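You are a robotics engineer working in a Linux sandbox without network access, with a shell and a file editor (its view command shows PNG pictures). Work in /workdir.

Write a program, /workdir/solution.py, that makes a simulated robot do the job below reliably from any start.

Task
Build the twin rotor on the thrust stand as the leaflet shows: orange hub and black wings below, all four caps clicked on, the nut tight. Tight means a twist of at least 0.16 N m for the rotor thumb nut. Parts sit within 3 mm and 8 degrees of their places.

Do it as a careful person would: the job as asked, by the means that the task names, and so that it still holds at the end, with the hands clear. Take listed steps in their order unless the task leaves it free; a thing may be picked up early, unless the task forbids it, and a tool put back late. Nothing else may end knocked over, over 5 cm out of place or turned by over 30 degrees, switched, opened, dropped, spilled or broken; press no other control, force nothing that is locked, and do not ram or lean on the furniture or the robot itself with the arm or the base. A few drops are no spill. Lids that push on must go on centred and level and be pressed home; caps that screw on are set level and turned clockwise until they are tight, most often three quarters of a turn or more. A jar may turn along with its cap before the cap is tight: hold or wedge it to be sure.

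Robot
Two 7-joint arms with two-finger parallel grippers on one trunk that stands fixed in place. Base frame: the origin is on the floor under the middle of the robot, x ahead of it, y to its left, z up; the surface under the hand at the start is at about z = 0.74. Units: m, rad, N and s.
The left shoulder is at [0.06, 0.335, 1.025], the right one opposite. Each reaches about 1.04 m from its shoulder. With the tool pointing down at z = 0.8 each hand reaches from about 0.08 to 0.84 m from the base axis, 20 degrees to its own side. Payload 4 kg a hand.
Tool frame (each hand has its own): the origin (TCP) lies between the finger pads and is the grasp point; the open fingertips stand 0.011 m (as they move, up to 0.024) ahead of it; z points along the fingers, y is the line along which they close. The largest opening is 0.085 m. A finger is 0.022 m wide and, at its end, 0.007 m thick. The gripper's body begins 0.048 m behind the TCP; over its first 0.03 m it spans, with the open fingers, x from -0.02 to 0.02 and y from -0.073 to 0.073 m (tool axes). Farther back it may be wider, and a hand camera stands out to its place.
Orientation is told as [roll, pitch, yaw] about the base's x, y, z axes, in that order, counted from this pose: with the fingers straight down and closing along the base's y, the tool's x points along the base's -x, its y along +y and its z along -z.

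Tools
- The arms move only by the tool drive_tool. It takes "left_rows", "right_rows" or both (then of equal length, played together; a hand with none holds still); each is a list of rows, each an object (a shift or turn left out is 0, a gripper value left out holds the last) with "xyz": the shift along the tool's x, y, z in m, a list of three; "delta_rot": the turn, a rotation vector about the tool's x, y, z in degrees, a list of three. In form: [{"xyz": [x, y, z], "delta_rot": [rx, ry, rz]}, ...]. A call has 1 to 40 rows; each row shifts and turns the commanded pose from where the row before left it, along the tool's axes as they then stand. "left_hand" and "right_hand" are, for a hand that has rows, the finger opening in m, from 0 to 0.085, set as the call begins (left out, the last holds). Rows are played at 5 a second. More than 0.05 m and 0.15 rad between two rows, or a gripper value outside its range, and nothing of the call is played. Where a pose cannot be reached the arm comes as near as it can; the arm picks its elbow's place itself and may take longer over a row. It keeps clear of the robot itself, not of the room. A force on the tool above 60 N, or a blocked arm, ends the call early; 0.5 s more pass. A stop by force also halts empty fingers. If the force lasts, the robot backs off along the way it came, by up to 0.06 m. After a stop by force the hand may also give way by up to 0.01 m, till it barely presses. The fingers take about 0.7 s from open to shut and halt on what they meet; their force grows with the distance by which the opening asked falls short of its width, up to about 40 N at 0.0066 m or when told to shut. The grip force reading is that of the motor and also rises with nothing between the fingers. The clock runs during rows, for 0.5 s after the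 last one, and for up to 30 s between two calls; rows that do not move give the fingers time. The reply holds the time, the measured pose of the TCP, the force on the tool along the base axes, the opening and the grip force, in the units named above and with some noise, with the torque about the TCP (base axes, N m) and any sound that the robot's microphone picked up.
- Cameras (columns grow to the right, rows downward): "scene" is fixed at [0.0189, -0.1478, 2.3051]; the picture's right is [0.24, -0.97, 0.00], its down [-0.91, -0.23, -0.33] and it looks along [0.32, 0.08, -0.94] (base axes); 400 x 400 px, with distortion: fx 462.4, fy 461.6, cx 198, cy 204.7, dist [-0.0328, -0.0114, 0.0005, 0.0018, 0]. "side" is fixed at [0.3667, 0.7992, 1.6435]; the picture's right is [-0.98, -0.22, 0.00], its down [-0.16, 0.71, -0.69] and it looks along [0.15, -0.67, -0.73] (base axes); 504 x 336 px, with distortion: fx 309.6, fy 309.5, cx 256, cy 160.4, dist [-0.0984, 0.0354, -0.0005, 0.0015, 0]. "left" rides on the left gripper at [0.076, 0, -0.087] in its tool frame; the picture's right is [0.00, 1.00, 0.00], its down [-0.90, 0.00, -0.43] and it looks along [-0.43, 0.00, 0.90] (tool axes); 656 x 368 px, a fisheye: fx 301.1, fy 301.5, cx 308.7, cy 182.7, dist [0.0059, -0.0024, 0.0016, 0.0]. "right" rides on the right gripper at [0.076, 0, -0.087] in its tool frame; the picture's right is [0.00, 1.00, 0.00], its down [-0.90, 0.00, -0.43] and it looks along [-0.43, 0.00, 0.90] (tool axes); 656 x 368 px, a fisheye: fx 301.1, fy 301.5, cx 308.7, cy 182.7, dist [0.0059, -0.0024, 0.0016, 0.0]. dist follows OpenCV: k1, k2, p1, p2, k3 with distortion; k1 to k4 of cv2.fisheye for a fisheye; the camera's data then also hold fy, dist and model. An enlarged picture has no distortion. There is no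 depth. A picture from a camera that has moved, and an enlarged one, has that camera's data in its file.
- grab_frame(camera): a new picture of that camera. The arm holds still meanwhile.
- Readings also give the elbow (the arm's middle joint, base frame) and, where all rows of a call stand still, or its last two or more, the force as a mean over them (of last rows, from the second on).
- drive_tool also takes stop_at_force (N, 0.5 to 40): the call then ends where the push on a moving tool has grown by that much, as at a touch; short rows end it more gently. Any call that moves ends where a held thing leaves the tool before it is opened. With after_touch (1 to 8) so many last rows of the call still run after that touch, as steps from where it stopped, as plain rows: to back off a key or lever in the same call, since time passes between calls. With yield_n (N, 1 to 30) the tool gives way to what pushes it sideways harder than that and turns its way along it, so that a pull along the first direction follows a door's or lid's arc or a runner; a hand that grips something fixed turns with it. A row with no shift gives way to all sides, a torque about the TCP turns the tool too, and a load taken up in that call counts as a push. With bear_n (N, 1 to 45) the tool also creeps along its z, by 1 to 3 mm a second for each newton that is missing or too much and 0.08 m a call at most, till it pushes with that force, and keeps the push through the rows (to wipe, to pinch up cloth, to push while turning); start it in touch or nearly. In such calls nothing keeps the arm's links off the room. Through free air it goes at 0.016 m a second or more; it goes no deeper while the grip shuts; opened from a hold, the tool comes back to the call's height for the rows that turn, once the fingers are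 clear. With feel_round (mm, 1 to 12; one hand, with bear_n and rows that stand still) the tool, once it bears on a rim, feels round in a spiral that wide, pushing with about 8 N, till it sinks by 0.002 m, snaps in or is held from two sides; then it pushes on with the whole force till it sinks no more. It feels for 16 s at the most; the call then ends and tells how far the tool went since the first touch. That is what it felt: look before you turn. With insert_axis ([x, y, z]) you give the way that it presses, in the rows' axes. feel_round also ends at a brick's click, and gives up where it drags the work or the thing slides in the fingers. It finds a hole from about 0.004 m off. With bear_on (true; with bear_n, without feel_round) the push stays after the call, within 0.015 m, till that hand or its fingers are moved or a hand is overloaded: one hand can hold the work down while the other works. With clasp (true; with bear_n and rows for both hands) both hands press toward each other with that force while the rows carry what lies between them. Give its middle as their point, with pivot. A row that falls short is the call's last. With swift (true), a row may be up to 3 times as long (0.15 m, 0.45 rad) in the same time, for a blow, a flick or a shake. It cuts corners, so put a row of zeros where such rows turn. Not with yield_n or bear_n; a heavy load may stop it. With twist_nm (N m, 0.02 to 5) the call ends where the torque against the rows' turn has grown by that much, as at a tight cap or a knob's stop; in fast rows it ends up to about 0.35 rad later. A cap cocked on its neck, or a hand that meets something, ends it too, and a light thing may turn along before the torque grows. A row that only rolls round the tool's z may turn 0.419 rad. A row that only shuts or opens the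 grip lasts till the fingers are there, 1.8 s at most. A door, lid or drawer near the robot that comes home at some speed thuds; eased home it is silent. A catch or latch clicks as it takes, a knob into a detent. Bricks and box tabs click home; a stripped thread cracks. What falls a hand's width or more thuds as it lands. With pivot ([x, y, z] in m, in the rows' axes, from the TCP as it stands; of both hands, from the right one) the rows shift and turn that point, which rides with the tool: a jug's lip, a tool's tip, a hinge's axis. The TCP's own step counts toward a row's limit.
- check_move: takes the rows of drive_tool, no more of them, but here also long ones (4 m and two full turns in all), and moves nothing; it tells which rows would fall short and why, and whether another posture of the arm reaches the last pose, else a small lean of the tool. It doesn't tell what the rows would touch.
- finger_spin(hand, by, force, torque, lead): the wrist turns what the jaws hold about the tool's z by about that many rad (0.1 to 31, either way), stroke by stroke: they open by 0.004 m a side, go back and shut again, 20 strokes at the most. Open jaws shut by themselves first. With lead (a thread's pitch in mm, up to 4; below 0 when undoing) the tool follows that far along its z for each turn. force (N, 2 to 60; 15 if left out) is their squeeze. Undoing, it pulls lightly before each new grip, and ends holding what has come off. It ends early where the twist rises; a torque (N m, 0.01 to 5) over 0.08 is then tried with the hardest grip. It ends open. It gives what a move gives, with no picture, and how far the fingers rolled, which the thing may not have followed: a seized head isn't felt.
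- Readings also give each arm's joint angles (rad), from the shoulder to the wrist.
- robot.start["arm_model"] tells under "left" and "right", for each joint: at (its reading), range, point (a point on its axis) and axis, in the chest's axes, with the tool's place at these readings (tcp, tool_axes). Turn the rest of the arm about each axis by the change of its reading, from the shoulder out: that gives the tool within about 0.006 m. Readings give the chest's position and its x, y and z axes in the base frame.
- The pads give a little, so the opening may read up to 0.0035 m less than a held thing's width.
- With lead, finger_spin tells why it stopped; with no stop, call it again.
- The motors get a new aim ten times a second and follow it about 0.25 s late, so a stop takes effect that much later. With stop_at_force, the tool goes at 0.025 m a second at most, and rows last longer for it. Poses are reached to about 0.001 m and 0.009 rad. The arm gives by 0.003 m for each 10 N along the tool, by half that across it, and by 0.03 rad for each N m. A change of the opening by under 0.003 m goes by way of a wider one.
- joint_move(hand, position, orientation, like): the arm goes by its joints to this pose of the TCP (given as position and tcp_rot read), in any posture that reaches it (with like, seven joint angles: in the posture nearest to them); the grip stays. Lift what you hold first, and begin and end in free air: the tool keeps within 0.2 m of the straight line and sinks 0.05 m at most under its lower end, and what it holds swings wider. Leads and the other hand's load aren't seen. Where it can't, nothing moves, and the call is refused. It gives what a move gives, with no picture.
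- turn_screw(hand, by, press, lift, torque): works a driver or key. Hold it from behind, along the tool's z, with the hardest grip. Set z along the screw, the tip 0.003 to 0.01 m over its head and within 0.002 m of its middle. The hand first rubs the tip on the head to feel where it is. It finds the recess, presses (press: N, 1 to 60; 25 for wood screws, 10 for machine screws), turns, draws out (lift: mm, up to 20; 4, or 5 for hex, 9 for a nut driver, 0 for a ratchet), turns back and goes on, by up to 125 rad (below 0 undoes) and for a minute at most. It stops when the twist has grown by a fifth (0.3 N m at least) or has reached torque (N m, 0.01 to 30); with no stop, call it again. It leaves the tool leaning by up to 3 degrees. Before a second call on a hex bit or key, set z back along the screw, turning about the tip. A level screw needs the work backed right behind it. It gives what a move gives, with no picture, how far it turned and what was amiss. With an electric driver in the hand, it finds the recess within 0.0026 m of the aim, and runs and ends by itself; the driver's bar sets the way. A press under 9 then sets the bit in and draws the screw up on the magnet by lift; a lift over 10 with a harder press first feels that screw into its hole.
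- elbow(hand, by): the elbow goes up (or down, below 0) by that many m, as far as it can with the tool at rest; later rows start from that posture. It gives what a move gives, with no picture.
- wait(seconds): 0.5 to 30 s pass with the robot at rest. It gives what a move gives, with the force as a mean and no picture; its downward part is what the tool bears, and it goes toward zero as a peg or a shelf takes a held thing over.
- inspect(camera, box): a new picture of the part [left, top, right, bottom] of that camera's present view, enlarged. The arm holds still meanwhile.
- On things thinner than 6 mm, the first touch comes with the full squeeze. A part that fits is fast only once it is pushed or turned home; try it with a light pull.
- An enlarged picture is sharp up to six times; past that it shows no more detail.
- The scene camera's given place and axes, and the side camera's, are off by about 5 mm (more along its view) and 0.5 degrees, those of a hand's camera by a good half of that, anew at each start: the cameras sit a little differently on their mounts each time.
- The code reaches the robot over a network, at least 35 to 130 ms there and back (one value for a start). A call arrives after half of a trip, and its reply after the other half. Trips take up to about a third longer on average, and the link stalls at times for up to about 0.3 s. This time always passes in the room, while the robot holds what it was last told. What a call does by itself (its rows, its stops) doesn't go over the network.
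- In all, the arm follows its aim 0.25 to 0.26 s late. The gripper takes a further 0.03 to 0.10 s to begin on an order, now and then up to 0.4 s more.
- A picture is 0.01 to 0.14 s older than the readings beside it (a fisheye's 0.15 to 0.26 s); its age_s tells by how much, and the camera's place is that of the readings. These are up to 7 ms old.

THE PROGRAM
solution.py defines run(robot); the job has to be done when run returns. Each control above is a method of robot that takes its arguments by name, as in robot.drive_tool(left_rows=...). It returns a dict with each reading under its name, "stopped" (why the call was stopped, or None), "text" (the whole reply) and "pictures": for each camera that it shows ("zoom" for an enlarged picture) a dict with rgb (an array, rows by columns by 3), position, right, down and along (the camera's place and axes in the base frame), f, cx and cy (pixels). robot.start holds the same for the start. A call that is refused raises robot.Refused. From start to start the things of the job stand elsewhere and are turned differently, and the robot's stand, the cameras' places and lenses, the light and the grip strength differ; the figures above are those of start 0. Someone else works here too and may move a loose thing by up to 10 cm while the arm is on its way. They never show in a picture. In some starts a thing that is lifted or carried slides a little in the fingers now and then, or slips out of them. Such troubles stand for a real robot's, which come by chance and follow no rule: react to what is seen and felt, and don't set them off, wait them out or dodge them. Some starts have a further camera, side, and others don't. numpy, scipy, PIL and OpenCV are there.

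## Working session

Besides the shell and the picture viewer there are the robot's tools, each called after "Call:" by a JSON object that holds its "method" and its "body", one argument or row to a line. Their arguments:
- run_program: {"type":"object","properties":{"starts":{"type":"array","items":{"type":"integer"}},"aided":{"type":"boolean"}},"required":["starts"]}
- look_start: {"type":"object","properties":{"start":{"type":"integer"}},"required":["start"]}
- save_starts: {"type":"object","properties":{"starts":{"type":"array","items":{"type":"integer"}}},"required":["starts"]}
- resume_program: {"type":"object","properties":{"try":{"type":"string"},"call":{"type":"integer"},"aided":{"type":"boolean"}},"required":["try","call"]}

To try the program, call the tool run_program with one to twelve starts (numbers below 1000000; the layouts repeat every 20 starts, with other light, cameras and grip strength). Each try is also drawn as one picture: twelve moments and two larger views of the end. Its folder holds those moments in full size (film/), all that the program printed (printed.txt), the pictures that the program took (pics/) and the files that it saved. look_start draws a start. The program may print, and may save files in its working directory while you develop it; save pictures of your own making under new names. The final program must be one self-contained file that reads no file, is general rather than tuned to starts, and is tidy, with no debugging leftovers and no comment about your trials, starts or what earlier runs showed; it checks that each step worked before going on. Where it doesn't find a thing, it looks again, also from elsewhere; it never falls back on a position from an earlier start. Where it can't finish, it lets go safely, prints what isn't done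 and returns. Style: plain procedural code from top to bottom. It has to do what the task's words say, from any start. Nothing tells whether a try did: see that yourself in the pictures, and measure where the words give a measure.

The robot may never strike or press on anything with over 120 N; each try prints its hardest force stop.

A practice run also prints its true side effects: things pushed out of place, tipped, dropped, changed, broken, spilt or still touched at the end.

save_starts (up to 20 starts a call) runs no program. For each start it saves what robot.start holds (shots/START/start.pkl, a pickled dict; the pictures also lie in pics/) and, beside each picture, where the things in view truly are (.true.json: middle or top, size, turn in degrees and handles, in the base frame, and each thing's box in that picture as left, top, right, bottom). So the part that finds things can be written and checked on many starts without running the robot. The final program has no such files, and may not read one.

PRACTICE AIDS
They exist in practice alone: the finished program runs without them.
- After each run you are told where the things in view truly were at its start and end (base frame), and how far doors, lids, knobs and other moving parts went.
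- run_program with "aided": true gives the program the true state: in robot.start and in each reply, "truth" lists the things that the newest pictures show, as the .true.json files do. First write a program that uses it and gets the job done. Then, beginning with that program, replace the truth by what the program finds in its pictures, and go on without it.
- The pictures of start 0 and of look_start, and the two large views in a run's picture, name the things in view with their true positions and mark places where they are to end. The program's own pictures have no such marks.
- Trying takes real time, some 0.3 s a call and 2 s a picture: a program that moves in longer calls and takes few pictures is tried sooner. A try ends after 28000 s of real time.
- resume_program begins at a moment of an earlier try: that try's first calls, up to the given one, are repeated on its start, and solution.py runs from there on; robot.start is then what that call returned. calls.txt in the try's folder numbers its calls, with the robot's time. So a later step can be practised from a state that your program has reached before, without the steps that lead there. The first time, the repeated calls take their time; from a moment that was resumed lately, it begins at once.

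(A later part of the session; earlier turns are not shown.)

```bash
cd /workdir && cat src/f_reach.py src/g_calibrate.py
```

```text
# ---------------------------------------------------------------- reach and room

WRIST, STRETCH = 0.3096, 0.70
PARK = {hand: np.array([0.42, 0.55 * SIDE[hand], 1.08, 0, 0, 2.6 * SIDE[hand]]) for hand in HANDS}


def forward(hand, joints):
    """For a stack of joint angles: the tool's frames, their Jacobians and the elbow's heights."""
    model = arms[hand]["model"]
    place = np.tile(world["chest"], (len(joints), 1, 1))
    turn = np.tile(np.eye(4), (len(joints), 1, 1))
    axes, points = [], []
    for axis, point, angle in zip(unit(np.array(model["axis"])), np.array(model["point"]),
                                  (joints - model["at"]).T):
        axes.append(place[:, :3, :3] @ axis)
        points.append(place[:, :3, :3] @ point + place[:, :3, 3])
        cross = np.cross(np.eye(3), axis)
        turn[:, :3, :3] = (np.eye(3) + np.multiply.outer(np.sin(angle), cross)
                           + np.multiply.outer(1 - np.cos(angle), cross @ cross))
        turn[:, :3, 3] = point - turn[:, :3, :3] @ point
        place = place @ turn
    tool = np.eye(4)
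    tool[:3] = np.transpose([*model["tool_axes"], model["tcp"]])
    tools, axes, points = place @ tool, np.stack(axes, 1), np.stack(points, 1)
    jacobians = np.concatenate([np.cross(axes, tools[:, None, :3, 3] - points), axes], -1)
    return tools, np.swapaxes(jacobians, 1, 2), points[:, 3, 2]


def follow(hand, joints, goals):
    """The least joint motion that brings the tool to nearby goals, and what then remains."""
    for _ in range(2):
        tools, jacobians, elbows = forward(hand, joints)
        turns = np.cross(tools[:, :3, :3], goals[:, :3, :3], axis=1).sum(2) / 2
        misses = np.c_[goals[:, :3, 3] - tools[:, :3, 3], turns]
        flipped = np.swapaxes(jacobians, 1, 2)
        step = flipped @ np.linalg.solve(jacobians @ flipped + 2e-5 * np.eye(6), misses[..., None])
        joints = joints + np.clip(step[..., 0], -0.5, 0.5)
    return joints, np.linalg.norm(misses[:, :3], axis=1), elbows


def along_paths(paths, count):
    """Each of a stack of paths (lists of poses) with every piece cut into count steps."""
    shares = (np.arange(count)[:, None] + 1) / count
    poses = paths[:, :-1, None] + shares * np.diff(paths, axis=1)[:, :, None]
    return poses.reshape(len(paths), -1, 6)


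def strain(hand, paths):
    """How hard each path is on the arm, coming from its parking place; infinite if out of reach."""
    poses = along_paths(np.concatenate([np.tile(PARK[hand], (len(paths), 1, 1)), paths], 1), 6)
    lowest, highest = np.transpose(arms[hand]["model"]["range"])
    lowest[3] += 0.12
    joints = np.tile(arms[hand]["home"], (len(paths), 1))
    worst = np.zeros(len(paths))
    for goals in np.swapaxes(tool_frame(poses), 0, 1):
        joints, misses, elbows = follow(hand, joints, goals)
        margin = np.minimum(joints - lowest, highest - joints)
        cost = 3 * np.exp(-np.maximum(margin, 0) / 0.15).sum(1) + 10 * np.maximum(1.15 - elbows, 0)
        cost += 0.25 * np.exp(-joints[:, 3])
        worst = np.maximum(worst, np.where((margin.min(1) < 0) | (misses > 0.02), np.inf, cost))
    return worst


def wrist_offset(hand, poses):
    """From the shoulder to the wrist."""
    shoulder = world["chest"] @ np.r_[arms[hand]["model"]["point"][1], 1]
    return (tool_frame(poses) @ [0, 0, -WRIST, 1] - shoulder)[..., :3]


def wound(hand, tools):
    """The poses of tool frames, with the yaw in the range through which that wrist can turn."""
    offset = wrist_offset(hand, tool_pose(tools))
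    return tool_pose(tools, np.arctan2(offset[..., 1], offset[..., 0]) + SIDE[hand] * np.pi)


def ready(hand, poses):
    """The upright poses in front of the robot in which a hand turns to face its next poses."""
    result = np.zeros_like(poses) + [0.48, 0.25 * SIDE[hand], 1.07, 0, 0, 0]
    result[..., 5] = SIDE[hand] * np.clip(SIDE[hand] * poses[..., 5], 0.25, 5.65)
    return result


def backed(poses, distance):
    """Poses drawn back along the fingers."""
    result = np.array(poses, float)
    result[..., :3] -= distance * tool_frame(poses)[..., :3, 2]
    return result


def aloft(hand, poses):
    """Poses raised to the height for travel, and drawn in as far as the arm's length requires."""
    result = np.array(poses, float)
    result[..., 2] = np.maximum(result[..., 2], TABLE + SHAFT_TIP + 0.07)
    offset = wrist_offset(hand, result)
    span = np.linalg.norm(offset[..., :2], axis=-1, keepdims=True)
    most = np.sqrt(STRETCH ** 2 - offset[..., 2:] ** 2)
    result[..., :2] += unit(offset[..., :2]) * (np.clip(span, 0.25, most) - span)
    return result


def skin(solids, spacing):
    """Points all over the surfaces of solids."""
    def steps(start, end):
        return np.linspace(start, end, int((end - start) / spacing) + 2)

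    points = []
    for kind, size in solids:
        if kind == "block":
            cloud = np.stack(np.meshgrid(*map(steps, *size)), -1).reshape(-1, 3)
            points.append(cloud[((cloud == size[0]) | (cloud == size[1])).any(1)])
        else:
            angles, heights = np.meshgrid(steps(0, 2 * np.pi * size[2]) / size[2], steps(*size[3:]))
            points.append(np.c_[size[0] + size[2] * np.cos(angles).ravel(),
                                size[1] + size[2] * np.sin(angles).ravel(), heights.ravel()])
    return np.vstack(points)


def distance_to(solids, points):
    """The distance from each point to the nearest solid; below zero inside one."""
    points, distances = np.ascontiguousarray(points.T), []
    for kind, size in solids:
        if kind == "block":
            over = np.maximum(size[0, :, None] - points, points - size[1, :, None])
        else:
            over = np.stack([np.hypot(points[0] - size[0], points[1] - size[1]) - size[2],
                             np.maximum(size[3] - points[2], points[2] - size[4])])
        distances.append(np.sqrt((np.maximum(over, 0) ** 2).sum(0)) + np.minimum(over.max(0), 0))
    return np.min(distances, axis=0)


def crowding(places, points, things, margin=0.0):
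    """How close points that ride along paths of frames come to things; infinite at a touch."""
    cloud = (places[..., :3, :].reshape(-1, 4).astype(np.float32)
             @ np.vstack([points.T, np.ones(len(points))]).astype(np.float32))
    cloud = cloud.reshape(-1, 3, len(points))
    lowest, highest = cloud.min(2), cloud.max(2)
    room = np.full((len(things) + 1, len(cloud)), 0.03)
    room[-1] = lowest[:, 2] - TABLE + 0.004
    for thing, nearest in zip(things, room):
        model = SHAPES[thing["kind"]]
        corners = carried(thing["place"], model["corners"]).astype(np.float32)
        low, high = corners.min(0) - 0.014, corners.max(0) + 0.014
        near = np.flatnonzero(((lowest < high) & (highest > low)).all(1))
        close = cloud[near]
        rows, columns = np.nonzero(((close > low[:, None]) & (close < high[:, None])).all(1))
        if len(rows):
            local = carried(inverse(thing["place"]), close[rows, :, columns])
            np.minimum.at(nearest, near[rows], distance_to(model["bulk"], local))
    free = room.reshape(len(room), len(places), -1).min(2) - margin
    return np.where(free > 0.0004, np.exp(-np.abs(free) / 0.003), np.inf).sum(0)


def hand_crowding(tools, opening, things, slack=0.0):
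    """The crowding of a hand, whose fingertips may come closer to things than the rest of it."""
    fingers = finger_solids(opening)
    tips, links = fingers[0:2] + fingers[4:6], fingers[2:4] + fingers[6:8]
    return (crowding(tools, skin(tips, 0.006), things, -slack)
            + crowding(tools, skin(links + HAND_SOLIDS, 0.013), things, 0.004 - slack))


def in_reach(robot, hand, path):
    """Whether the robot itself says that a hand can follow a path from where it is."""
    start = arms[hand]["aim"]
    rows, _ = rows_along(start, between([start, *path], 0.2, 0.5)[1:])
    return "fall short" not in robot.check_move(**{hand + "_rows": rows})["text"]


def keep_way(hand, path):
    """Keeps a path as the way back, in short steps from its viewpoint on."""
    arms[hand]["way"] = np.vstack([between(path[:3]), between(path[2:], 0.012)[1:]])


def set_out(robot, hand, path, count, first=0, **options):
    """Follows the first poses of a path, and comes to rest."""
    keep_way(hand, path)
    travel(robot, hand, path[first:count], rest=3, **options)


def withdraw(robot, hand):
    """Takes a hand back the way it came."""
    way = arms[hand]["way"]
    passed = way[:apart(way, arms[hand]["tool"]).argmin()] if len(way) else way
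    if len(passed) and (stopped := drive(robot, hand, passed[::-1])["stopped"]):
        raise Setback(stopped.split(";")[0])
    arms[hand]["way"] = []


def change_view(robot, hand, pose):
    """Goes from one viewpoint to another, and turns the open hand where it has room to."""
    start = arms[hand]["aim"]
    drive(robot, hand, [aloft(hand, start), ready(hand, start), ready(hand, pose),
                        aloft(hand, pose), pose], rest=3, opening=0.085)


def park(robot, hand):
    """Takes a hand out of the way, and its arm back into its usual posture."""
    arm = arms[hand]
    withdraw(robot, hand)
    if arm["aim"][2] < TABLE + SHAFT_TIP + 0.06:
        drive(robot, hand, [aloft(hand, arm["aim"])])
    drive(robot, hand, [PARK[hand]])
    if np.abs(arm["joints"] - arm["home"]).max() > 0.45 or apart(PARK[hand], arm["tool"]) > 0.01:
        note(robot.joint_move(hand=hand, position=PARK[hand][:3].tolist(),
                              orientation=PARK[hand][3:].tolist(), like=arm["home"].tolist()))
        restart_aim(hand, PARK[hand][5])


def wake(robot):
    """Takes in what the start tells about the robot."""
    note(robot.start)
    world.update(chest=frame(*robot.start["chest position"]), things=[], doubts=[])
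    world["chest"][:3, :3] = np.transpose(robot.start["chest axes"])
    for hand, arm in arms.items():
        arm.update(model=robot.start["arm_model"][hand], lens=robot.start["pictures"][hand],
                   calibration=np.zeros(9), way=[], load=None)
        restart_aim(hand, 0.0)
        home = np.array([[-0.55, 0.27, 0.0, 1.44, 0.0, 1.44, 1.09]])
        arm["home"] = follow(hand, home, tool_frame([PARK[hand]]))[0][0]


# ---------------------------------------------------------------- calibrating on the stand's screws

def socket_pixel(picture, point):
    """Where the dark socket of the screw near a point appears; None if it doesn't show."""
    step = 0.1 * MM
    xs, ys = np.mgrid[-110:111, -110:111] * step
    points = point + np.stack([xs, ys, 0 * xs], -1)
    spots = pixels(picture, points)
    grey = np.log(sample(picture["image"].mean(2).astype(np.float32), spots) + 10)
    radius = np.hypot(xs, ys)[70:-70, 70:-70]
    head, socket = (radius > 2.7 * MM) & (radius < 3.5 * MM), radius < 2 * MM
    match = cv2.filter2D(grey, -1, (head / head.sum() - socket / socket.sum()).astype(np.float32))
    best = np.unravel_index(match.argmax(), match.shape)
    if match[best] > 0.3 and in_picture(picture, spots[best], 15):
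        return spots[best]
    return None


def solve_calibration(pictures, stand):
    """The camera's calibration, the stand's frame as that hand knows it, and the typical miss."""
    sightings = []
    for index, picture in enumerate(pictures):
        screws = carried(stand, SCREWS)
        seen = in_sight(picture, screws, [(SHAPES["stand"]["solids"][1:], stand)])
        for screw, point in zip(SCREWS[seen], screws[seen]):
            spot = socket_pixel(picture, point)
            if spot is not None:
                sightings.append((index, screw, spot))

    def moved_stand(values):
        return stand @ frame(*values[9:12], yaw=values[12])

    def misses(values):
        views = [placed_picture(picture, values[:9]) for picture in pictures]
        place = moved_stand(values)
        off = [(pixels(views[index], carried(place, screw[None]))[0] - spot)
               * pixel_size(views[index], place) / (0.15 * MM) for index, screw, spot in sightings]
        turns = [Rotation.from_matrix(view["tool"][:3, :3] @ view["reading"][:3, :3].T).as_rotvec()
                 / 0.0015 for view in views]
        return np.concatenate(off + turns + [values / 0.006, [(place[2, 3] - TABLE) / (0.15 * MM)]])

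    solved = least_squares(misses, np.zeros(13), x_scale=1e-3, loss="soft_l1")
    miss = np.median(np.abs(solved.fun[:2 * len(sightings)])) * 0.15 * MM
    return solved.x[:9], moved_stand(solved.x), miss if len(sightings) >= 14 else np.inf


def view_poses(hand, point, distance, tilt, yaws):
    """Poses from which the camera sees a point a little short of the fingertips."""
    tools = tool_frame([[0, 0, 0, 0, -tilt, yaw] for yaw in yaws])
    tools[:, :3, 3] = point - (tools @ MOUNT @ [0, -0.3 * distance, distance, 1])[:, :3]
    return wound(hand, tools)


def varied_views(poses, cost, count):
    """Some of the easier poses that differ as much as they can, ordered by their yaw."""
    poses = poses[cost < max(2.0, np.sort(cost)[8])]
    turns = tool_frame(poses)[:, :3, :3].reshape(-1, 9)
    chosen = [np.abs(poses[:, 5]).argmax()] if len(poses) else []
    while 0 < len(chosen) < count:
        chosen.append(np.linalg.norm(turns[:, None] - turns[chosen], axis=2).min(1).argmax())
    return sorted(poses[chosen], key=lambda pose: -abs(pose[5]))


def calibration_views(hand, stand):
    """Five poses above the shaft's tip that show the stand's screws."""
    point, yaws = stand[:3, 3] + [0, 0, SCREWS[0, 2]], np.arange(0, 360, 15) * DEG
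    poses = np.vstack([view_poses(hand, point, distance, tilt * DEG, yaws)
                       for distance, tilt in ((0.31, 0), (0.32, 20), (0.35, 35), (0.42, 35))])
    poses = poses[poses[:, 2] > TABLE + SHAFT_TIP + 0.025]
    cost = (strain(hand, np.stack([ready(hand, poses), aloft(hand, poses), poses], 1))
            + hand_crowding(tool_frame(poses)[:, None], 0.085, world["things"]))
    return varied_views(poses, cost, 5)


def calibrate(robot, hand, stand):
    """Calibrates a hand's camera, with more pictures if the first ones don't agree."""
    pictures = []
    for rise in (0.0, 0.02, 0.01):
        for pose in calibration_views(hand, stand):
            change_view(robot, hand, shifted(pose, dz=rise))
            pictures.append(snap(robot, hand, stand[:3, 3], 0.095))
        calibration, place, miss = solve_calibration(pictures, stand)
        if miss < 0.25 * MM:
            arms[hand].update(calibration=calibration, stand=place)
            return True
    return False
```

```bash
cd /workdir && cat src/j_work.py
```

```text
# ---------------------------------------------------------------- picking up

def ending_in(path, tool):
    """A path shifted and turned from its viewpoint on, so that it ends in a tool frame."""
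    return np.vstack([path[:2], path[2:] + tool_pose(tool, path[-1, 5]) - path[-1]])


def grips_it(hand, part):
    return -3.5 * MM < arms[hand]["width"] - width_of(part) < 1.5 * MM


def check_grip(hand):
    if not grips_it(hand, arms[hand]["load"]["part"]):
        raise Setback(f"the fingers are {arms[hand]['width'] / MM:.1f} mm apart")


def look_closely(robot, plan):
    """Goes to the viewpoint of a part and measures where it lies; a wing is seen twice."""
    hand, part, path = plan["hand"], plan["part"], plan["fetch"]
    kind, pictures = part["kind"], []
    if "wing" in kind:
        set_out(robot, hand, path, 2, opening=0.085)
        pictures.append(portrait(robot, hand, kind, part["place"]))
    set_out(robot, hand, path, 3, opening=plan["opening"], first=2 * len(pictures))
    pictures.append(portrait(robot, hand, kind, part["place"]))
    model, screens, fits = SHAPES[kind], screens_near(part), []
    guesses, sigma = [part["place"]], [1, 1, 0.3, 0, 0, 2]
    if not tip_of(part):
        shifts = part["place"] @ grid((8, 2), (8, 2), 0, 0, 0, 0)
        guesses += list(best_places(model, shifts, pictures, 2 * MM, screens))
        sigma = looseness(kind)
    for guess in guesses:
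        level = frame(*guess[:3, 3], yaw=heading(guess))
        place, _ = fit(model, guess, pictures, sigma, screens, pivot=level,
                       spans=(4, 2.5, 1.5, 1, 0.6, 0.6))
        fits.append(fit(model, place, pictures[-1:], [0.5, 0.5, 0.1, 0, 0, 0], screens, pivot=level,
                        spans=(1.2, 0.6, 0.6)))
    place, share = max(fits, key=lambda result: result[1])
    detail("   seen", fmt(place), np.round([s for _, s in fits], 2), "moved", fmt(inverse(part["place"]) @ place))  # dev
    if share < 0.6 or gap(place, part["place"]) > 0.008:
        world["things"] = without(part, world["things"])
        raise Setback("it isn't where it was")
    part["place"] = unrolled(place) if "wing" in kind else place


def pick_up(robot, plan):
    """Picks a part up; the arm's load then tells its frame in the tool's."""
    hand, part = plan["hand"], plan["part"]
    arm = arms[hand]
    look_closely(robot, plan)
    path = ending_in(plan["fetch"], part["place"] @ plan["grasp"])
    keep_way(hand, path)
    world["things"] = without(part, world["things"])
    travel(robot, hand, np.vstack([between(path[2:4], 0.005), between(path[3:], 0.003)]),
           rest=1, stop_at_force=7)
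    drive(robot, hand, [], rest=3, opening=0.0)
    detail("   shut", "%.1f" % (arm["width"] * 1000), arm["force"], DEV["reply"][hand + "_grip_force"], fmt(inverse(tool_frame(path[-1])) @ arm["tool"]))  # dev
    if not grips_it(hand, part):
        drive(robot, hand, [], rest=3, opening=plan["opening"])
        raise Setback("the fingers didn't get it")
    held = inverse(arm["tool"]) @ part["place"] @ plan["picked"]
    if "wing" in part["kind"]:
        held = unrolled(held, np.array([0.0, 1.0, 0.0]))
    held[1, 3] = 0.0
    arm["load"] = {"part": part, "held": held}
    withdraw(robot, hand)
    check_grip(hand)


# ---------------------------------------------------------------- measuring before a part goes on

def outline_shift(model, first, second, picture, screens):
    """How far the edges of a shape in a picture are apart for two frames of it."""
    points, normals = visible_edges(model, second, picture, screens)
    shifts = pixels(picture, carried(second, points)) - pixels(picture, carried(first, points))
    return np.sqrt(np.mean((shifts * normals).sum(1) ** 2)) * pixel_size(picture, second)


def measure_held(picture, load):
    """Measures a part in the fingers; tells whether it has slid there."""
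    kind, tool = load["part"]["kind"], picture["tool"]
    model, expected = SHAPES[kind], tool @ load["held"]
    screens = screens_of(thing for thing in world["things"] if thing.get("mounted"))
    twist = 3 if PERIOD[kind] else 0
    if PERIOD[kind] and "wing" not in kind:
        expected = best_places(model, expected @ grid(0, 0, 0, 0, 0, (15, 1.5)), [picture], MM)[0]
    across = heading(tool @ frame(yaw=np.pi / 2))
    pads = frame(*(tool @ [0, 0, 0.012, 1])[:3], yaw=across - np.pi / 2)
    place, share = fit(model, expected, [picture], [0.25, 0.3, 0.25, 0.2, 0.2, twist], screens,
                       pivot=pads, spans=(1.5, 1, 0.6, 0.5))
    slides = pads @ grid((9, 1.5), 0, (9, 1.5), 0, (15, 3), 0) @ inverse(pads) @ expected
    fits = [fit(model, guess, [picture], [2, 0.3, 4, 0.5, 6, twist], screens, prior=expected,
                pivot=pads, spans=(1.5, 1, 0.6, 0.5, 0.5, 0.5))
            for guess in [place, *best_places(model, slides, [picture], 1.5 * MM, screens, 3)]]
    slid, slid_share = max(
        fits, key=lambda result: result[1] - 10 * np.linalg.norm((result[0] - place)[:, 3]))
    detail("   held", fmt(inverse(tool @ load["held"]) @ place), "%.2f" % share, "slid", fmt(inverse(tool @ load["held"]) @ slid), "%.2f" % slid_share, "shift %.2f" % (1000 * outline_shift(model, place, slid, picture, screens)))  # dev
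    if max(share, slid_share) < 0.4:
        raise Setback("it doesn't show in the fingers as it should")
    has_slid = (slid_share > share + 0.15
                and outline_shift(model, place, slid, picture, screens) > 0.55 * MM)
    load["held"] = inverse(picture["reading"]) @ (slid if has_slid else place)
    return has_slid


def measure_hub(picture, hub, screens=()):
    """Measures how far a hub has turned on the shaft."""
    model, screens = SHAPES[hub["kind"]], screens_near(hub) + list(screens)
    place = hub["place"].copy()
    place[:2, 3] = world["stand"][:2, 3]
    place = best_places(model, place @ grid(0, 0, 0, 0, 0, (18, 1.5)), [picture], MM, screens)[0]
    place, share = fit(model, place, [picture], [0.3, 0.3, 0.05, 0, 0, 2], screens,
                       spans=(1.5, 1, 0.6, 0.5))
    detail("   hub", fmt(inverse(world["stand"]) @ place), "%.2f" % share, "%.0f" % evidence(model, place, [picture], screens))  # dev
    turn = abs(wrap(heading(place) - heading(hub["place"])))
    if share > 0.55 and evidence(model, place, [picture], screens) > 5 + turn / DEG:
        turn_hub(hub, place)


# ---------------------------------------------------------------- putting on and putting down

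# Sideways shifts (mm) with which a part is tried again where it doesn't go on.
NUDGES = [(0, 0), (0, 0), (0.9, 0), (-0.9, 0), (0, 0.9), (0, -0.9), (2, 0), (-2, 0)]
# How far above its seat the nut comes to rest on the thread, and the thread's pitch (mm).
THREAD, PITCH = 8 * MM, 1.25
# The opening of fingers astride a blade, and the angle that they swing before they touch it.
ASTRIDE, PLAY = 31 * MM, 1.4 * DEG


def load_frame(hand):
    return arms[hand]["tool"] @ arms[hand]["load"]["held"]


def height_over(hand, seat):
    return load_frame(hand)[2, 3] - seat[2, 3]


def pose_over(hand, seat, height):
    """The tool's pose that has its load at a height over a seat."""
    return shifted(tool_pose(seat @ inverse(arms[hand]["load"]["held"]), arms[hand]["aim"][5]),
                   dz=height)


def lower(robot, hand, seat, stages, force):
    """Lowers the load through stages of (height over its seat, step) till it meets a force."""
    poses = [arms[hand]["aim"]]
    for height, step in stages:
        goal = pose_over(hand, seat, height)
        if goal[2] < poses[-1][2]:
            poses += list(between([poses[-1], goal], step)[1:])
    reply = drive(robot, hand, poses[1:], rest=1, stop_at_force=force)
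    detail("   lower to %.1f:" % (stages[-1][0] * 1000), fmt(inverse(seat) @ load_frame(hand)), arms[hand]["force"], "STOP" if reply["stopped"] else "", sounds(reply))  # dev
    return reply


def slide_on(robot, hand, seat, rim):
    """Slides the load down its shaft or pin, slowly past each edge; returns the last reply.

    Returns None if the load sticks on the way, or if it meets no seat.
    """
    narrow = rim - 0.022 if rim > 0.03 else rim - 0.004
    stages = [(rim + 0.002, 0.002), (narrow, 0.0012), (0.004, 0.005 if rim > 0.03 else 0.002),
              (-0.003, 0.0015)]
    for count, (x, y) in enumerate(NUDGES):
        nudged = seat @ frame(x * MM, y * MM)
        if count:
            travel(robot, hand, [pose_over(hand, nudged, height_over(hand, seat) + 0.004)], rest=1)
        reply = lower(robot, hand, nudged, stages, 10)
        check_grip(hand)
        bears = reply["stopped"] or arms[hand]["force"][2] > 1.5
        if height_over(hand, seat) < -0.0025 and not bears:
            break
        if height_over(hand, seat) < min(0.005, rim / 2):
            return reply
    return None


def bring_path(hand, goal, seat):
    """The path on which the load, as it is held, comes to a seat, and what that takes."""
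    load = arms[hand]["load"]
    part, held = load["part"], load["held"][None]
    paths = place_paths(hand, seat @ inverse(held), goal)
    cost = path_costs(hand, paths, part["kind"], held, width_of(part) + 0.008, world["things"],
                      slack=0.0015)
    return paths[0], cost[0]


def line_up(robot, plan):
    """Measures the load, and the hub that it goes on, and brings it plumb above its seat."""
    hand, goal = plan["hand"], plan["goal"]
    kind, load, base = goal["kind"], arms[hand]["load"], named(goal["base"], world["things"])
    check_grip(hand)
    if "hub" in goal["base"]:
        picture = snap(robot, hand, (load_frame(hand) + base["place"])[:3, 3] / 2, 0.07)
        has_slid = measure_held(picture, load)
        measure_hub(picture, base, [(SHAPES[kind]["solids"], load_frame(hand))])
    else:
        has_slid = measure_held(portrait(robot, hand, kind, load_frame(hand)), load)
    seat = base["place"] @ goal["local"] @ plan["placed"]
    if has_slid and np.isinf(bring_path(hand, goal, seat)[1]):
        raise Setback("it has slid too far in the fingers")
    plan["bring"] = ending_in(plan["bring"], frame(z=0.002) @ seat @ inverse(load["held"]))
    keep_way(hand, plan["bring"])
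    travel(robot, hand, plan["bring"][2:4], rest=1, step=0.012)


def take_up_again(robot, hand, seat):
    """Follows a part that has left the fingers over its seat, and grips it there."""
    opening = width_of(arms[hand]["load"]["part"]) + 0.008
    drive(robot, hand, [], rest=3, opening=opening)
    reply = lower(robot, hand, seat, [(0.001, 0.004)], 7)
    drive(robot, hand, [], rest=3, opening=opening if reply["stopped"] else 0.0)
    check_grip(hand)
    return reply


def thread_on(robot, plan):
    """Brings the load down its shaft or pin as far as it slides; returns the last reply."""
    hand, goal = plan["hand"], plan["goal"]
    base, short = named(goal["base"], world["things"]), THREAD * (goal["kind"] == "nut")
    landing = goal["local"] @ plan["placed"] @ frame(z=short)
    try:
        set_out(robot, hand, plan["bring"], 3)
        for _ in range(2):
            line_up(robot, plan)
            if reply := slide_on(robot, hand, base["place"] @ landing, goal["rim"] - short):
                return reply
            travel(robot, hand, plan["bring"][3:1:-1], rest=3, step=0.012)
    except Setback:
        if grips_it(hand, plan["part"]) or gap(load_frame(hand), base["place"] @ landing) > 0.004:
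            raise
        return take_up_again(robot, hand, base["place"] @ landing)
    raise Setback("it doesn't go on")


def click_on(robot, hand, seat, reply):
    """Presses a cap until it snaps onto its pin."""
    for force in (20, 35):
        if "snap" not in reply["text"]:
            reply = lower(robot, hand, seat, [(-0.0006 * force, 0.001)], force)
    if "snap" not in reply["text"] and height_over(hand, seat) > 0.0005:
        raise Setback("it doesn't click on")


def spin(robot, hand, by):
    """Turns the nut; returns how far the fingers rolled and whether it then bore the full twist."""
    arm = arms[hand]
    wrist = arm["joints"][6]
    lead = np.sign(by) * PITCH
    reply = note(robot.finger_spin(hand=hand, by=by, force=15, torque=0.3, lead=lead))
    restart_aim(hand, arm["aim"][5] + SIDE[hand] * (wrist - arm["joints"][6]))
    detail("   spin", fmt(load_frame(hand)), arm["force"], arm["width"], reply["stopped"], [k for k in reply if not re.match("left|right|chest", k)], "\n      " + extra(reply))  # dev
    return abs(reply["fingers rolled"]), "rose to the torque asked for" in reply["text"]


def screw_on(robot, hand):
    """Spins the nut down until it is tight and turns no more; backs it off if it binds early."""
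    start, turned = arms[hand]["aim"], 0.0
    for _ in range(10):
        rolled, bears = spin(robot, hand, 31)
        turned += rolled
        if bears and rolled < 0.2:
            if turned / (2 * np.pi) * PITCH * MM > THREAD / 2:
                travel(robot, hand, [start], rest=1)
                return True
            turned -= spin(robot, hand, -turned - 2)[0]
    return False


def off_square(hub_kind, angle):
    return wrap(angle - heading(named(hub_kind, finished_rotor())["place"]), np.pi)


def askew(hub):
    """By what angle a hub is turned from its place."""
    return off_square(hub["kind"], heading(hub["place"]))


def swing(wing):
    """By what angle about the shaft the middle of a wing is off its place."""
    x, y, _ = centre_of(wing["kind"], wing["place"]) - world["stand"][:3, 3]
    return off_square(wing["base"], np.arctan2(y, x))


def nudge_paths(wing, turn, opening):
    """Costs, hands and paths that come down astride a wing and swing it round the shaft."""
    level = frame(*wing["place"][:3, 3], yaw=heading(wing["place"]))
    swung = about_shaft(np.linspace(0, turn + np.sign(turn) * PLAY, 5))
    others, options = apart_from(named(wing["base"], world["things"])), []
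    for hand in HANDS:
        for camera in ("low", "high"):
            tools = swung @ level @ grip_frame(ASTRIDE, 0, 0, 0.14, -0.008, camera)
            arc = tool_pose(tools, wound(hand, tools[2])[5])
            above = shifted(arc[0], dz=0.04)
            path = np.vstack([ready(hand, above), aloft(hand, above), above, arc])
            swept = tool_frame(along_paths(path[None], 4))
            cost = strain(hand, path[None]) + hand_crowding(swept, opening, others)
            options.append((cost[0], hand, path))
    return sorted(options, key=lambda option: option[0])


def straighten(robot, hub, tolerance):
    """Nudges a rotor to its place, by its worse wing if it can; tells whether it moved it.

    The fingers come down wide open, as a touch on the blade would lever its cap off.
    """
    wings, wide = sorted(riders(hub)[:2], key=lambda wing: -abs(swing(wing))), 0.06
    if not wings or abs(swing(wings[0])) < tolerance:
        return False
    mean = np.angle(sum(np.exp(2j * swing(wing)) for wing in wings)) / 2
    for wing, turn in zip(wings, (-swing(wings[0]), -mean)):
        for cost, hand, path in nudge_paths(wing, turn, wide) if abs(turn) > tolerance / 2 else []:
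            if cost < 5 and in_reach(robot, hand, path):
                log("   straighten", hub["kind"], "%.1f" % (turn / DEG), hand, "%.1f" % cost, path[3].round(3))  # dev
                set_out(robot, hand, path[:4], 3, opening=wide)
                travel(robot, hand, path[3:4], rest=1, step=0.005, stop_at_force=3)
                drive(robot, hand, [], rest=2, opening=ASTRIDE)
                drive(robot, hand, path[4:], rest=3, step=0.002, stop_at_force=5)
                drive(robot, hand, [], rest=3, opening=wide)
                drive(robot, hand, [shifted(arms[hand]["aim"], dz=0.04)], step=0.012)
                arms[hand]["way"] = []
                turn_hub(hub, hub["place"] @ frame(yaw=turn))
                park(robot, hand)
                return True
    return False


def square_hub(robot, hand, hub, local):
    """Turns a hub back to its place by the part that has just gone on its pin."""
    turn = -askew(hub)
    if 3 * DEG < abs(turn) < 15 * DEG:
        turn_hub(hub, hub["place"] @ frame(yaw=turn))
        seat = hub["place"] @ local
        drive(robot, hand, [pose_over(hand, seat, height_over(hand, seat))], rest=2, step=0.002)
        detail("   squared by %.1f" % (turn / DEG))  # dev


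def let_go(robot, hand, place, **marks):
    """Takes the push off the load, opens the fingers and notes where the part now is."""
    arm = arms[hand]
    part = arm["load"]["part"]
    if arm["force"][2] > 3:
        drive(robot, hand, [shifted(arm["aim"], dz=arm["tool"][2, 3] - arm["aim"][2])], rest=1)
    if arm["width"] < width_of(part) + 0.004:
        drive(robot, hand, [], rest=3, opening=width_of(part) + 0.008)
    part.update(place=place, **marks)
    world["things"].append(part)
    arm["load"] = None


def shows_in_place(robot, hand, part):
    """Whether a picture shows a part on its seat; it also tells how its hub is turned."""
    kind = part["kind"]
    picture = snap(robot, hand, part["place"][:3, 3] + [0, 0, 0.01], 0.07)
    if "hub" in kind or "hub" in part["base"]:
        measure_hub(picture, part if "hub" in kind else named(part["base"], world["things"]))
    sigma = [0.5, 0.5, 3, 0, 3 * ("wing" in kind), 3 * (PERIOD[kind] > 0)]
    place, share = fit(SHAPES[kind], part["place"], [picture], sigma, screens_near(part))
    detail("   after", fmt(inverse(part["place"]) @ place), "%.2f" % share)  # dev
    return share > 0.4 and abs(place[2, 3] - part["place"][2, 3]) < 0.003


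def check_seated(robot, hand, part, viewpoint):
    """Looks at a part that has been put on, and from high above if that leaves a doubt."""
    rise = shifted(arms[hand]["aim"], dz=viewpoint[2] - arms[hand]["aim"][2])
    travel(robot, hand, [rise, viewpoint], rest=3, step=0.012)
    if shows_in_place(robot, hand, part):
        return
    withdraw(robot, hand)
    point = carried(part["place"], np.array([[0, 0, 0.01]]))[0]
    for pose in view_poses(hand, point, 0.3, 0.0, SIDE[hand] * np.array([100, 190, 250]) * DEG):
        drive(robot, hand, [pose], rest=3, opening=0.085)
        if shows_in_place(robot, hand, part):
            return
    world["things"] = without(part, world["things"])
    raise Setback("it doesn't show in its place")


def put_on(robot, plan):
    """Puts the load on its shaft or pin, makes it fast and checks that it sits there."""
    hand, goal = plan["hand"], plan["goal"]
    kind, base = goal["kind"], named(goal["base"], world["things"])
    local = goal["local"] @ plan["placed"]
    reply = thread_on(robot, plan)
    if kind == "cap":
        click_on(robot, hand, base["place"] @ local, reply)
    if kind == "nut" and not screw_on(robot, hand):
        print("Not done: the nut doesn't come tight")
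    if "hub" in goal["base"]:
        square_hub(robot, hand, base, local)
    let_go(robot, hand, base["place"] @ local, mounted=True, base=goal["base"])
    path = plan["bring"]
    check_seated(robot, hand, plan["part"],
                 path[2] if "hub" in goal["base"] else shifted(path[4], dz=0.035))


def press_again(robot, cap):
    """Grips a cap on its pin and presses it home once more."""
    hub, others = named(cap["base"], world["things"]), without(cap, world["things"])
    goal, options = {"base": cap["base"], "rim": PIN_TOP - HUB_FLOOR - ROOT_HEIGHT}, []
    holds = (likenesses("cap") @ grips(cap, True)[2][:, None]).reshape(-1, 4, 4)
    for hand in HANDS:
        paths = place_paths(hand, cap["place"] @ holds, goal)
        costs = path_costs(hand, paths, "cap", inverse(holds), WIDTH["cap"] + 0.008, others)
        options += zip(costs + lean(holds @ FINGERS_DOWN), [hand] * len(holds), paths, holds)
    for cost, hand, path, hold in sorted(options, key=lambda option: option[0])[:6]:
        if np.isfinite(cost) and in_reach(robot, hand, path):
            log("   press again", fmt(cap["place"]), hand, "%.1f" % cost)  # dev
            set_out(robot, hand, path, 3, opening=0.05)
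            measure_hub(portrait(robot, hand, hub["kind"], hub["place"]), hub)
            path = ending_in(path, frame(z=0.002) @ cap["place"] @ hold)
            set_out(robot, hand, path, 4, first=2, step=0.012)
            world["things"], arms[hand]["load"] = others, {"part": cap, "held": inverse(hold)}
            try:
                click_on(robot, hand, cap["place"], take_up_again(robot, hand, cap["place"]))
            finally:
                let_go(robot, hand, cap["place"])
            park(robot, hand)
            return
    print(f"Not checked: a cap on the {hub['kind']} is out of reach")


def secure_caps(robot):
    """Presses all caps home if one has been heard to pop up; tells whether that was so."""
    if not world["popped"]:
        return False
    for cap in [thing for thing in world["things"] if thing["kind"] == "cap" and "base" in thing]:
        press_again(robot, cap)
    world["popped"] = False
    return True


def lay_flat(robot, hand):
    """Lowers the root of a wing that stands on its tip; it swivels between the loosened fingers."""
    arm, shares = arms[hand], np.linspace(0, 1, 25)[1:]
    tip, pads = load_frame(hand) @ frame(0.15, 0, 0.006), np.array([[0.014, 0, 0.003]])
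    wings = tip @ frame(pitch=shares * (7 * DEG - lean(tip))) @ inverse(tip) @ load_frame(hand)
    poses = np.tile(arm["aim"], (len(shares), 1))
    poses[:, 3:5] *= 1 - shares[:, None]
    poses[:, :3] += (carried(wings, pads)
                     - carried(tool_frame(poses) @ arm["load"]["held"], pads))[:, 0]
    reply = drive(robot, hand, poses, rest=1, opening=arm["width"] - 0.002, stop_at_force=8)
    detail("   laid flat", arm["force"], arm["width"], DEV["reply"][hand + "_grip_force"], extra(reply))  # dev
    arm["load"]["held"] = inverse(arm["tool"]) @ wings[-1]
    arm["way"] = between([shifted(arm["aim"], dz=0.15), arm["aim"]], 0.012)


def put_down(robot, hand, seat, path):
    """Sets the load down on the table."""
    set_out(robot, hand, path, 3)
    lower(robot, hand, seat, [(0.008, 0.004), (-0.008, 0.0015)], 4)
    check_grip(hand)
    if "wing" in arms[hand]["load"]["part"]["kind"] and 30 * DEG < lean(seat) < 60 * DEG:
        lay_flat(robot, hand)
    let_go(robot, hand, load_frame(hand))


def unload(robot, hand):
    """Sets down what a hand still holds after a setback, the way it lay before."""
    arm = arms[hand]
    if not arm["load"] or not grips_it(hand, arm["load"]["part"]):
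        arm["load"] = None
        return
    kind, tip = arm["load"]["part"]["kind"], tip_of(arm["load"]["part"])
    for spot in free_seats(arm["load"]["part"], tip):
        goal = table_goal(kind, spot, tip)
        for seat in spot @ likenesses(kind)[::1 if PERIOD[kind] else 3] @ goal["landing"]:
            path, cost = bring_path(hand, goal, seat)
            if cost < 3 and in_reach(robot, hand, path):
                put_down(robot, hand, seat, path)
                return


# ---------------------------------------------------------------- the job

def choose_plan(robot, failures):
    """The easiest way to go on that the arms can follow; ways that have failed count as harder.

    Where there is none, the parts are forgotten, so that the next look examines them closely.
    """
    options = next_plans(steps_done())
    options.sort(key=lambda plan: plan["cost"] + 0.6 * failures.count((plan["hand"], plan["grip"])))
    for plan in options[:12]:
        if all(in_reach(robot, plan["hand"], plan[path]) for path in ("fetch", "bring")):
            return plan
        detail("   not in reach", describe(plan), DEV["check"])  # dev
    for part in loose(still_wanted()[0], world["things"]):
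        world["things"] = without(part, world["things"])
    raise Setback("no way to it is found")


def clear_hands(robot):
    """Draws both hands back, empties and parks them."""
    for hand in HANDS:
        withdraw(robot, hand)
        unload(robot, hand)
        park(robot, hand)


def look_round(robot):
    """Takes stock with the hands clear, and straightens the rotors: finely once both are built."""
    tolerance = (8 if "cap" in still_wanted() else 1.2) * DEG
    clear_hands(robot)
    take_stock(robot)
    for _ in range(6):
        if not (secure_caps(robot) or any(straighten(robot, hub, tolerance) for hub in hubs_on())):
            break
        take_stock(robot)


def carry_out(robot, plan):
    hand, goal, part = plan["hand"], plan["goal"], plan["part"]
    was_tipped = tip_of(part)
    pick_up(robot, plan)
    if goal["base"] == "table":
        put_down(robot, hand, goal["seat"] @ plan["placed"], plan["bring"])
    else:
        put_on(robot, plan)
    park(robot, hand)
    if was_tipped and not examine(robot, part):
        raise Setback("it doesn't lie where it was put")


def do_step(robot, look_first):
    """Puts on the next part, looking round again after each setback; tells whether it is on."""
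    index, failures, plan = steps_done(), [], None
    look_first = look_first or world["popped"] or STEPS[index][0] == "panel"
    for _ in range(24):
        try:
            plan = None
            if look_first:
                look_round(robot)
            look_first = False
            plan = choose_plan(robot, failures)
            log(plan["goal"]["kind"], describe(plan))  # dev
            carry_out(robot, plan)
        except (Setback, robot.Refused) as setback:
            print(f"{STEPS[index][0]}: {setback}")
            log("   SETBACK", setback)  # dev
            failures.append(plan and (plan["hand"], plan["grip"]))
            look_first = True
        if steps_done() > index or failures.count(None) > 2:
            break
    return steps_done() > index, look_first


def build(robot, look_first=True):
    worked = True
    while worked and steps_done() < len(STEPS):
        checkpoint(steps_done())  # dev
        worked, look_first = do_step(robot, look_first)
    for _ in range(3):
        try:
            clear_hands(robot)
            break
        except (Setback, robot.Refused) as setback:
            print(f"clearing the hands: {setback}")
    if world["popped"]:
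        print("Not done: a cap may have come loose")
    if steps_done() < len(STEPS):
        print("Not done:", ", ".join(kind for kind, _, _ in STEPS[steps_done():]))


def run(robot):
    wake(robot)
    build(robot)
```

```bash
cd /workdir && cat k.py dev.py hooks.py m2.py off.py | head -260; ls runs | tail -20
```

```text
exec(open('dev.py').read())
class R: start=pickle.load(open('shots/0/start.pkl','rb'))
wake(R)
def desc(pl):
    G=pl['hold']; t=lean(G@FINGERS_DOWN)/DEG*(1 if G[2,0]<=1e-6 else -1)
    return '%s%+.0f(%.1f)'%(pl['hand'][0],t,pl['cost'])
def use_world(things):
    world['things']=things; world['stand']=things[0]['place']; things[0]['mounted']=True
    world['table']=Delaunay(np.vstack([carried(t['place'],SHAPES[t['kind']]['corners'])[:,:2] for t in things if t['kind']!='wall']))
import glob, pickle, sys, time, json
for _f in sorted(glob.glob('/workdir/src/*.py'))+['/workdir/devutil.py']: exec(compile(open(_f).read(),_f,'exec'))
np.set_printoptions(precision=3,suppress=True,linewidth=170)
from tr import truth
log=detail=lambda *a:0
def load(f, cal=None):
    q=pickle.load(open(f,'rb')); q['image']=cv2.imdecode(q['png'],1)[:,:,::-1].copy(); q['tones']=np.sqrt(q['image'].astype(np.float32)/255)
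    return q if cal is None else placed_picture(q,cal)
def pics(run, *ns):
    fs=[f'/workdir/runs/{run}/s{n:03d}.pkl' for n in ns] if ns else sorted(glob.glob(f'/workdir/runs/{run}/s[0-9]*.pkl'))
    return [load(f) for f in fs]
NAMES={'ring motor':'motor','orange rotor hub':'orange hub','blue rotor hub':'blue hub','black rotor wing':'black wing','white rotor wing':'white wing','spacer sleeve':'spacer','solar panel':'panel','pin cap':'cap','rotor thumb nut':'nut'}
def true_frame(t):
    k=NAMES[t['name']]; T=frame(*t['centre'],0,0,t['yaw']*DEG)
    if 'wing' in k: return T@frame(pitch=(t['tilt']*DEG if t['tilt'] in(3,) else 0))@frame(-.0705,0,-.005)
    return T@frame(z=-t['size'][2]/2)
def true_parts(s): return [(NAMES[t['name']],true_frame(t)) for t in truth(s%20) if t['name'] in NAMES]
STARTS=[0,1,4,6,7,8,9,11,13,14,17,19]


# ================================================================ DEV HOOKS
import pickle, time, re, copy
np.set_printoptions(precision=2, suppress=True, linewidth=170)
T0 = time.time()
DEV = {"n": 0, "t": 0, "calls": 0}
def fmt(T):
    return '[%.1f %.1f %.1f | %.1f %.1f %.1f]' % (*(T[:3,3]*1000), *Rotation.from_matrix(T[:3,:3]).as_euler('xyz',degrees=True))
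_snap, _run = snap, run
class Proxy:
    def __init__(self, robot): self._r = robot; self.start = robot.start; self.Refused = robot.Refused
    def __getattr__(self, name):
        def call(**kw):
            DEV["calls"] += 1
            rows = kw.get("left_rows", kw.get("right_rows"))
            if rows: DEV["last"] = [round(1000 * np.linalg.norm(r["xyz"]), 1) for r in ([rows[0]] * 3 + rows)[-4:]]
            try: r = getattr(self._r, name)(**kw)
            except self._r.Refused as e:
                detail("REFUSED", name, e); raise
            if name == "check_move": DEV["check"] = r["text"][:200]
            if "t" in r: DEV["t"] = r["t"]; DEV["reply"] = r
            with open("replies.txt", "a") as f:
                f.write("%d %s %s\n%s\n" % (DEV["calls"], name, {k: (len(v) if k.endswith("rows") else v) for k, v in kw.items()}, r.get("text")))
            return r
        return call
def extra(reply):
    return " / ".join(l for l in reply["text"].splitlines() if not re.match("t:|left_|right_|chest|(left|right) joints allow", l))
def sounds(reply):
    return " ".join(l for l in reply["text"].splitlines() if re.search("sound|click|thud|crack|microphone|heard", l))
def snap(robot, hand, point, radius):
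    p = _snap(robot, hand, point, radius)
    DEV["n"] += 1
    q = {k: v for k, v in p.items() if k not in ("tones", "image")}
    q["png"] = cv2.imencode(".png", p["image"][:, :, ::-1])[1]; q["t"] = DEV["t"]
    q["calibration"] = arms[hand]["calibration"].copy(); q["things"] = world.get("things"); q["grey"] = arms[hand].get("grey")
    pickle.dump(q, open("s%03d.pkl" % DEV["n"], "wb"))
    p["n"] = DEV["n"]
    return p
def detail(*a):
    with open("detail.txt", "a") as f: print("[%.0f/%.0f c%d #%d]" % (DEV["t"], time.time() - T0, DEV["calls"], DEV["n"]), *a, file=f)
def innovation(hand, miss, spread):
    with open("aim.txt", "a") as f: print(DEV["calls"], hand, *(miss / np.repeat([MM, DEG], 3)).round(2), "|", *(np.sqrt(np.diag(spread)) / np.repeat([MM, DEG], 3)).round(2), "|", *DEV["last"], file=f)
def log(*a):
    detail(*a)
def describe(pl):
    G = (resting(pl['part']['kind'], tip_of(pl['part'])) @ pl['hold']); t = lean(G @ FINGERS_DOWN) / DEG * (1 if G[2, 0] <= 1e-6 else -1)
    return '%s tilt %+.0f grip %d cost %.1f from %s to %s' % (pl['hand'], t, pl['grip'], pl['cost'], fmt(pl["part"]["place"]), pl['goal']['base'] if pl['goal']['base'] != 'table' else 'TABLE ' + fmt(pl['goal']['seat']) + ' tip %d -> %d' % (tip_of(pl['part']), pl['goal']['tip']))
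def checkpoint(index):
    A = {h: dict(a, lens=dict(a["lens"], rgb=np.zeros(a["lens"]["rgb"].shape[:2] + (0,)))) for h, a in arms.items()}
    pickle.dump(({k: v for k, v in world.items() if k != "first survey"}, A, DEV["calls"], DEV["n"]), open("state%02d.pkl" % index, "wb"))
    import resource; detail("checkpoint", index, "peak MB", resource.getrusage(resource.RUSAGE_SELF).ru_maxrss // 1024)
def restore(robot, blob):
    W, A, DEV["calls"], DEV["n"] = pickle.loads(blob)
    world.update(W)
    for h in HANDS: arms[h].update(A[h])
    note(robot.start)
    return Proxy(robot)
def run(robot):
    _run(Proxy(robot))
    print("steps %d" % steps_done(), "sim %.0f s, real %.0f s, %d pictures" % (DEV["t"], time.time() - T0, DEV["n"]))
def truth_now(robot):
    T = {}
    for cam in ("scene", "side"):
        try:
            r = robot.grab_frame(camera=cam)
            T.update({(t["name"], tuple(np.round(t["centre"], 2))): t for t in (r["truth"]["things"] if isinstance(r["truth"], dict) else r["truth"])})
        except Exception as e: detail("truth", e)
    return list(T.values())
def resumed(robot):
    scores = {s: abs(robot.start["t"] - t) for s, t in ((0, 504.0), (4, 517.7), (7, 565.5), (9, 579.8))}
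    s = min(scores, key=scores.get)
    print("start", s, scores)
    return restore(robot, open(f"/workdir/runs/017_start{s}/state01.pkl", "rb").read()), s
from dev import *
import os
base=LOOKS['motor'][:4]
V={'old':LOOKS['motor'],'none':base,'metal':base+[('metal',hoop(7.2,20))],'notcoil':base+[('not coil',hoop(7,20))]}
for run in sorted(glob.glob('runs/03[02]_*')+glob.glob('runs/029_*')):
    run=run[5:]; s=int(run.split('start')[1])
    W,A,_,_=pickle.load(open(f'runs/{run}/state01.pkl','rb')); world.update(W); world['doubts']=[]
    for h in HANDS: arms[h].update(A[h])
    P=[placed_picture(p,arms[p['hand']]['calibration']) for p in pics(run,*range(1,11))]
    scr=screens_of([t for t in world['things'] if t['kind']=='stand'],'bulk')+screens_of(loose('leaflet',world['things']))
    T=[T for k,T in true_parts(s) if k=='motor']; out=[]
    for name,L in V.items():
        LOOKS['motor']=L
        F=find('motor',P,search_area(),3,scr)
        tr=[max([f['score'] for f in F if gap(f['place'],t)<.005],default=0) for t in T]
        fa=max([f['score'] for f in F if all(gap(f['place'],t)>.005 for t in T)],default=0)
        out.append('%s %.2f %.2f f%.2f'%(name,*tr,fa))
    print(run,' | '.join(out),flush=True)
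exec(open('k.py').read())
W=pickle.load(open('worlds.pkl','rb'))
ims=[]
for s in map(int,sys.argv[1:]):
    use_world(W[s])
    out=[]; t0=time.time()
    for i in range(len(STEPS)):
      for _ in range(6):
        pl=next_plans(i); kind=STEPS[i][0]
        if not pl:
            out.append(kind+':NONE'); g=step_goal(i,world['things']); part=loose(kind,world['things'])[0]
            part.update(place=g['seat'],mounted=True); break
        p=pl[0]; g=p['goal']; k=g['kind']; k=k[:1]+k.split()[-1][:2]
        old=p['part']['place'][:2,3]-world['stand'][:2,3]
        p['part']['place']=g['seat']@p['placed']
        if g['base']=='table':
            out.append('[ASIDE %s %s %s>%s]'%(k,desc(p),(old*100).round().astype(int),((g['seat'][:2,3]-world['stand'][:2,3])*100).round().astype(int)))
        else:
            out.append(k+':'+desc(p)); p['part']['mounted']=True; break
    print(s,world['stand'][:2,3],'%.0fs'%(time.time()-t0),' '.join(out),flush=True)
029_start33
029_start34
029_start35
030_start20
030_start21
030_start23
030_start26
030_start32
030_start36
030_start38
030_start39
031_start23
032_start24
032_start28
032_start31
032_start36
032_start37
032_start38
032_start43
032_start56
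```

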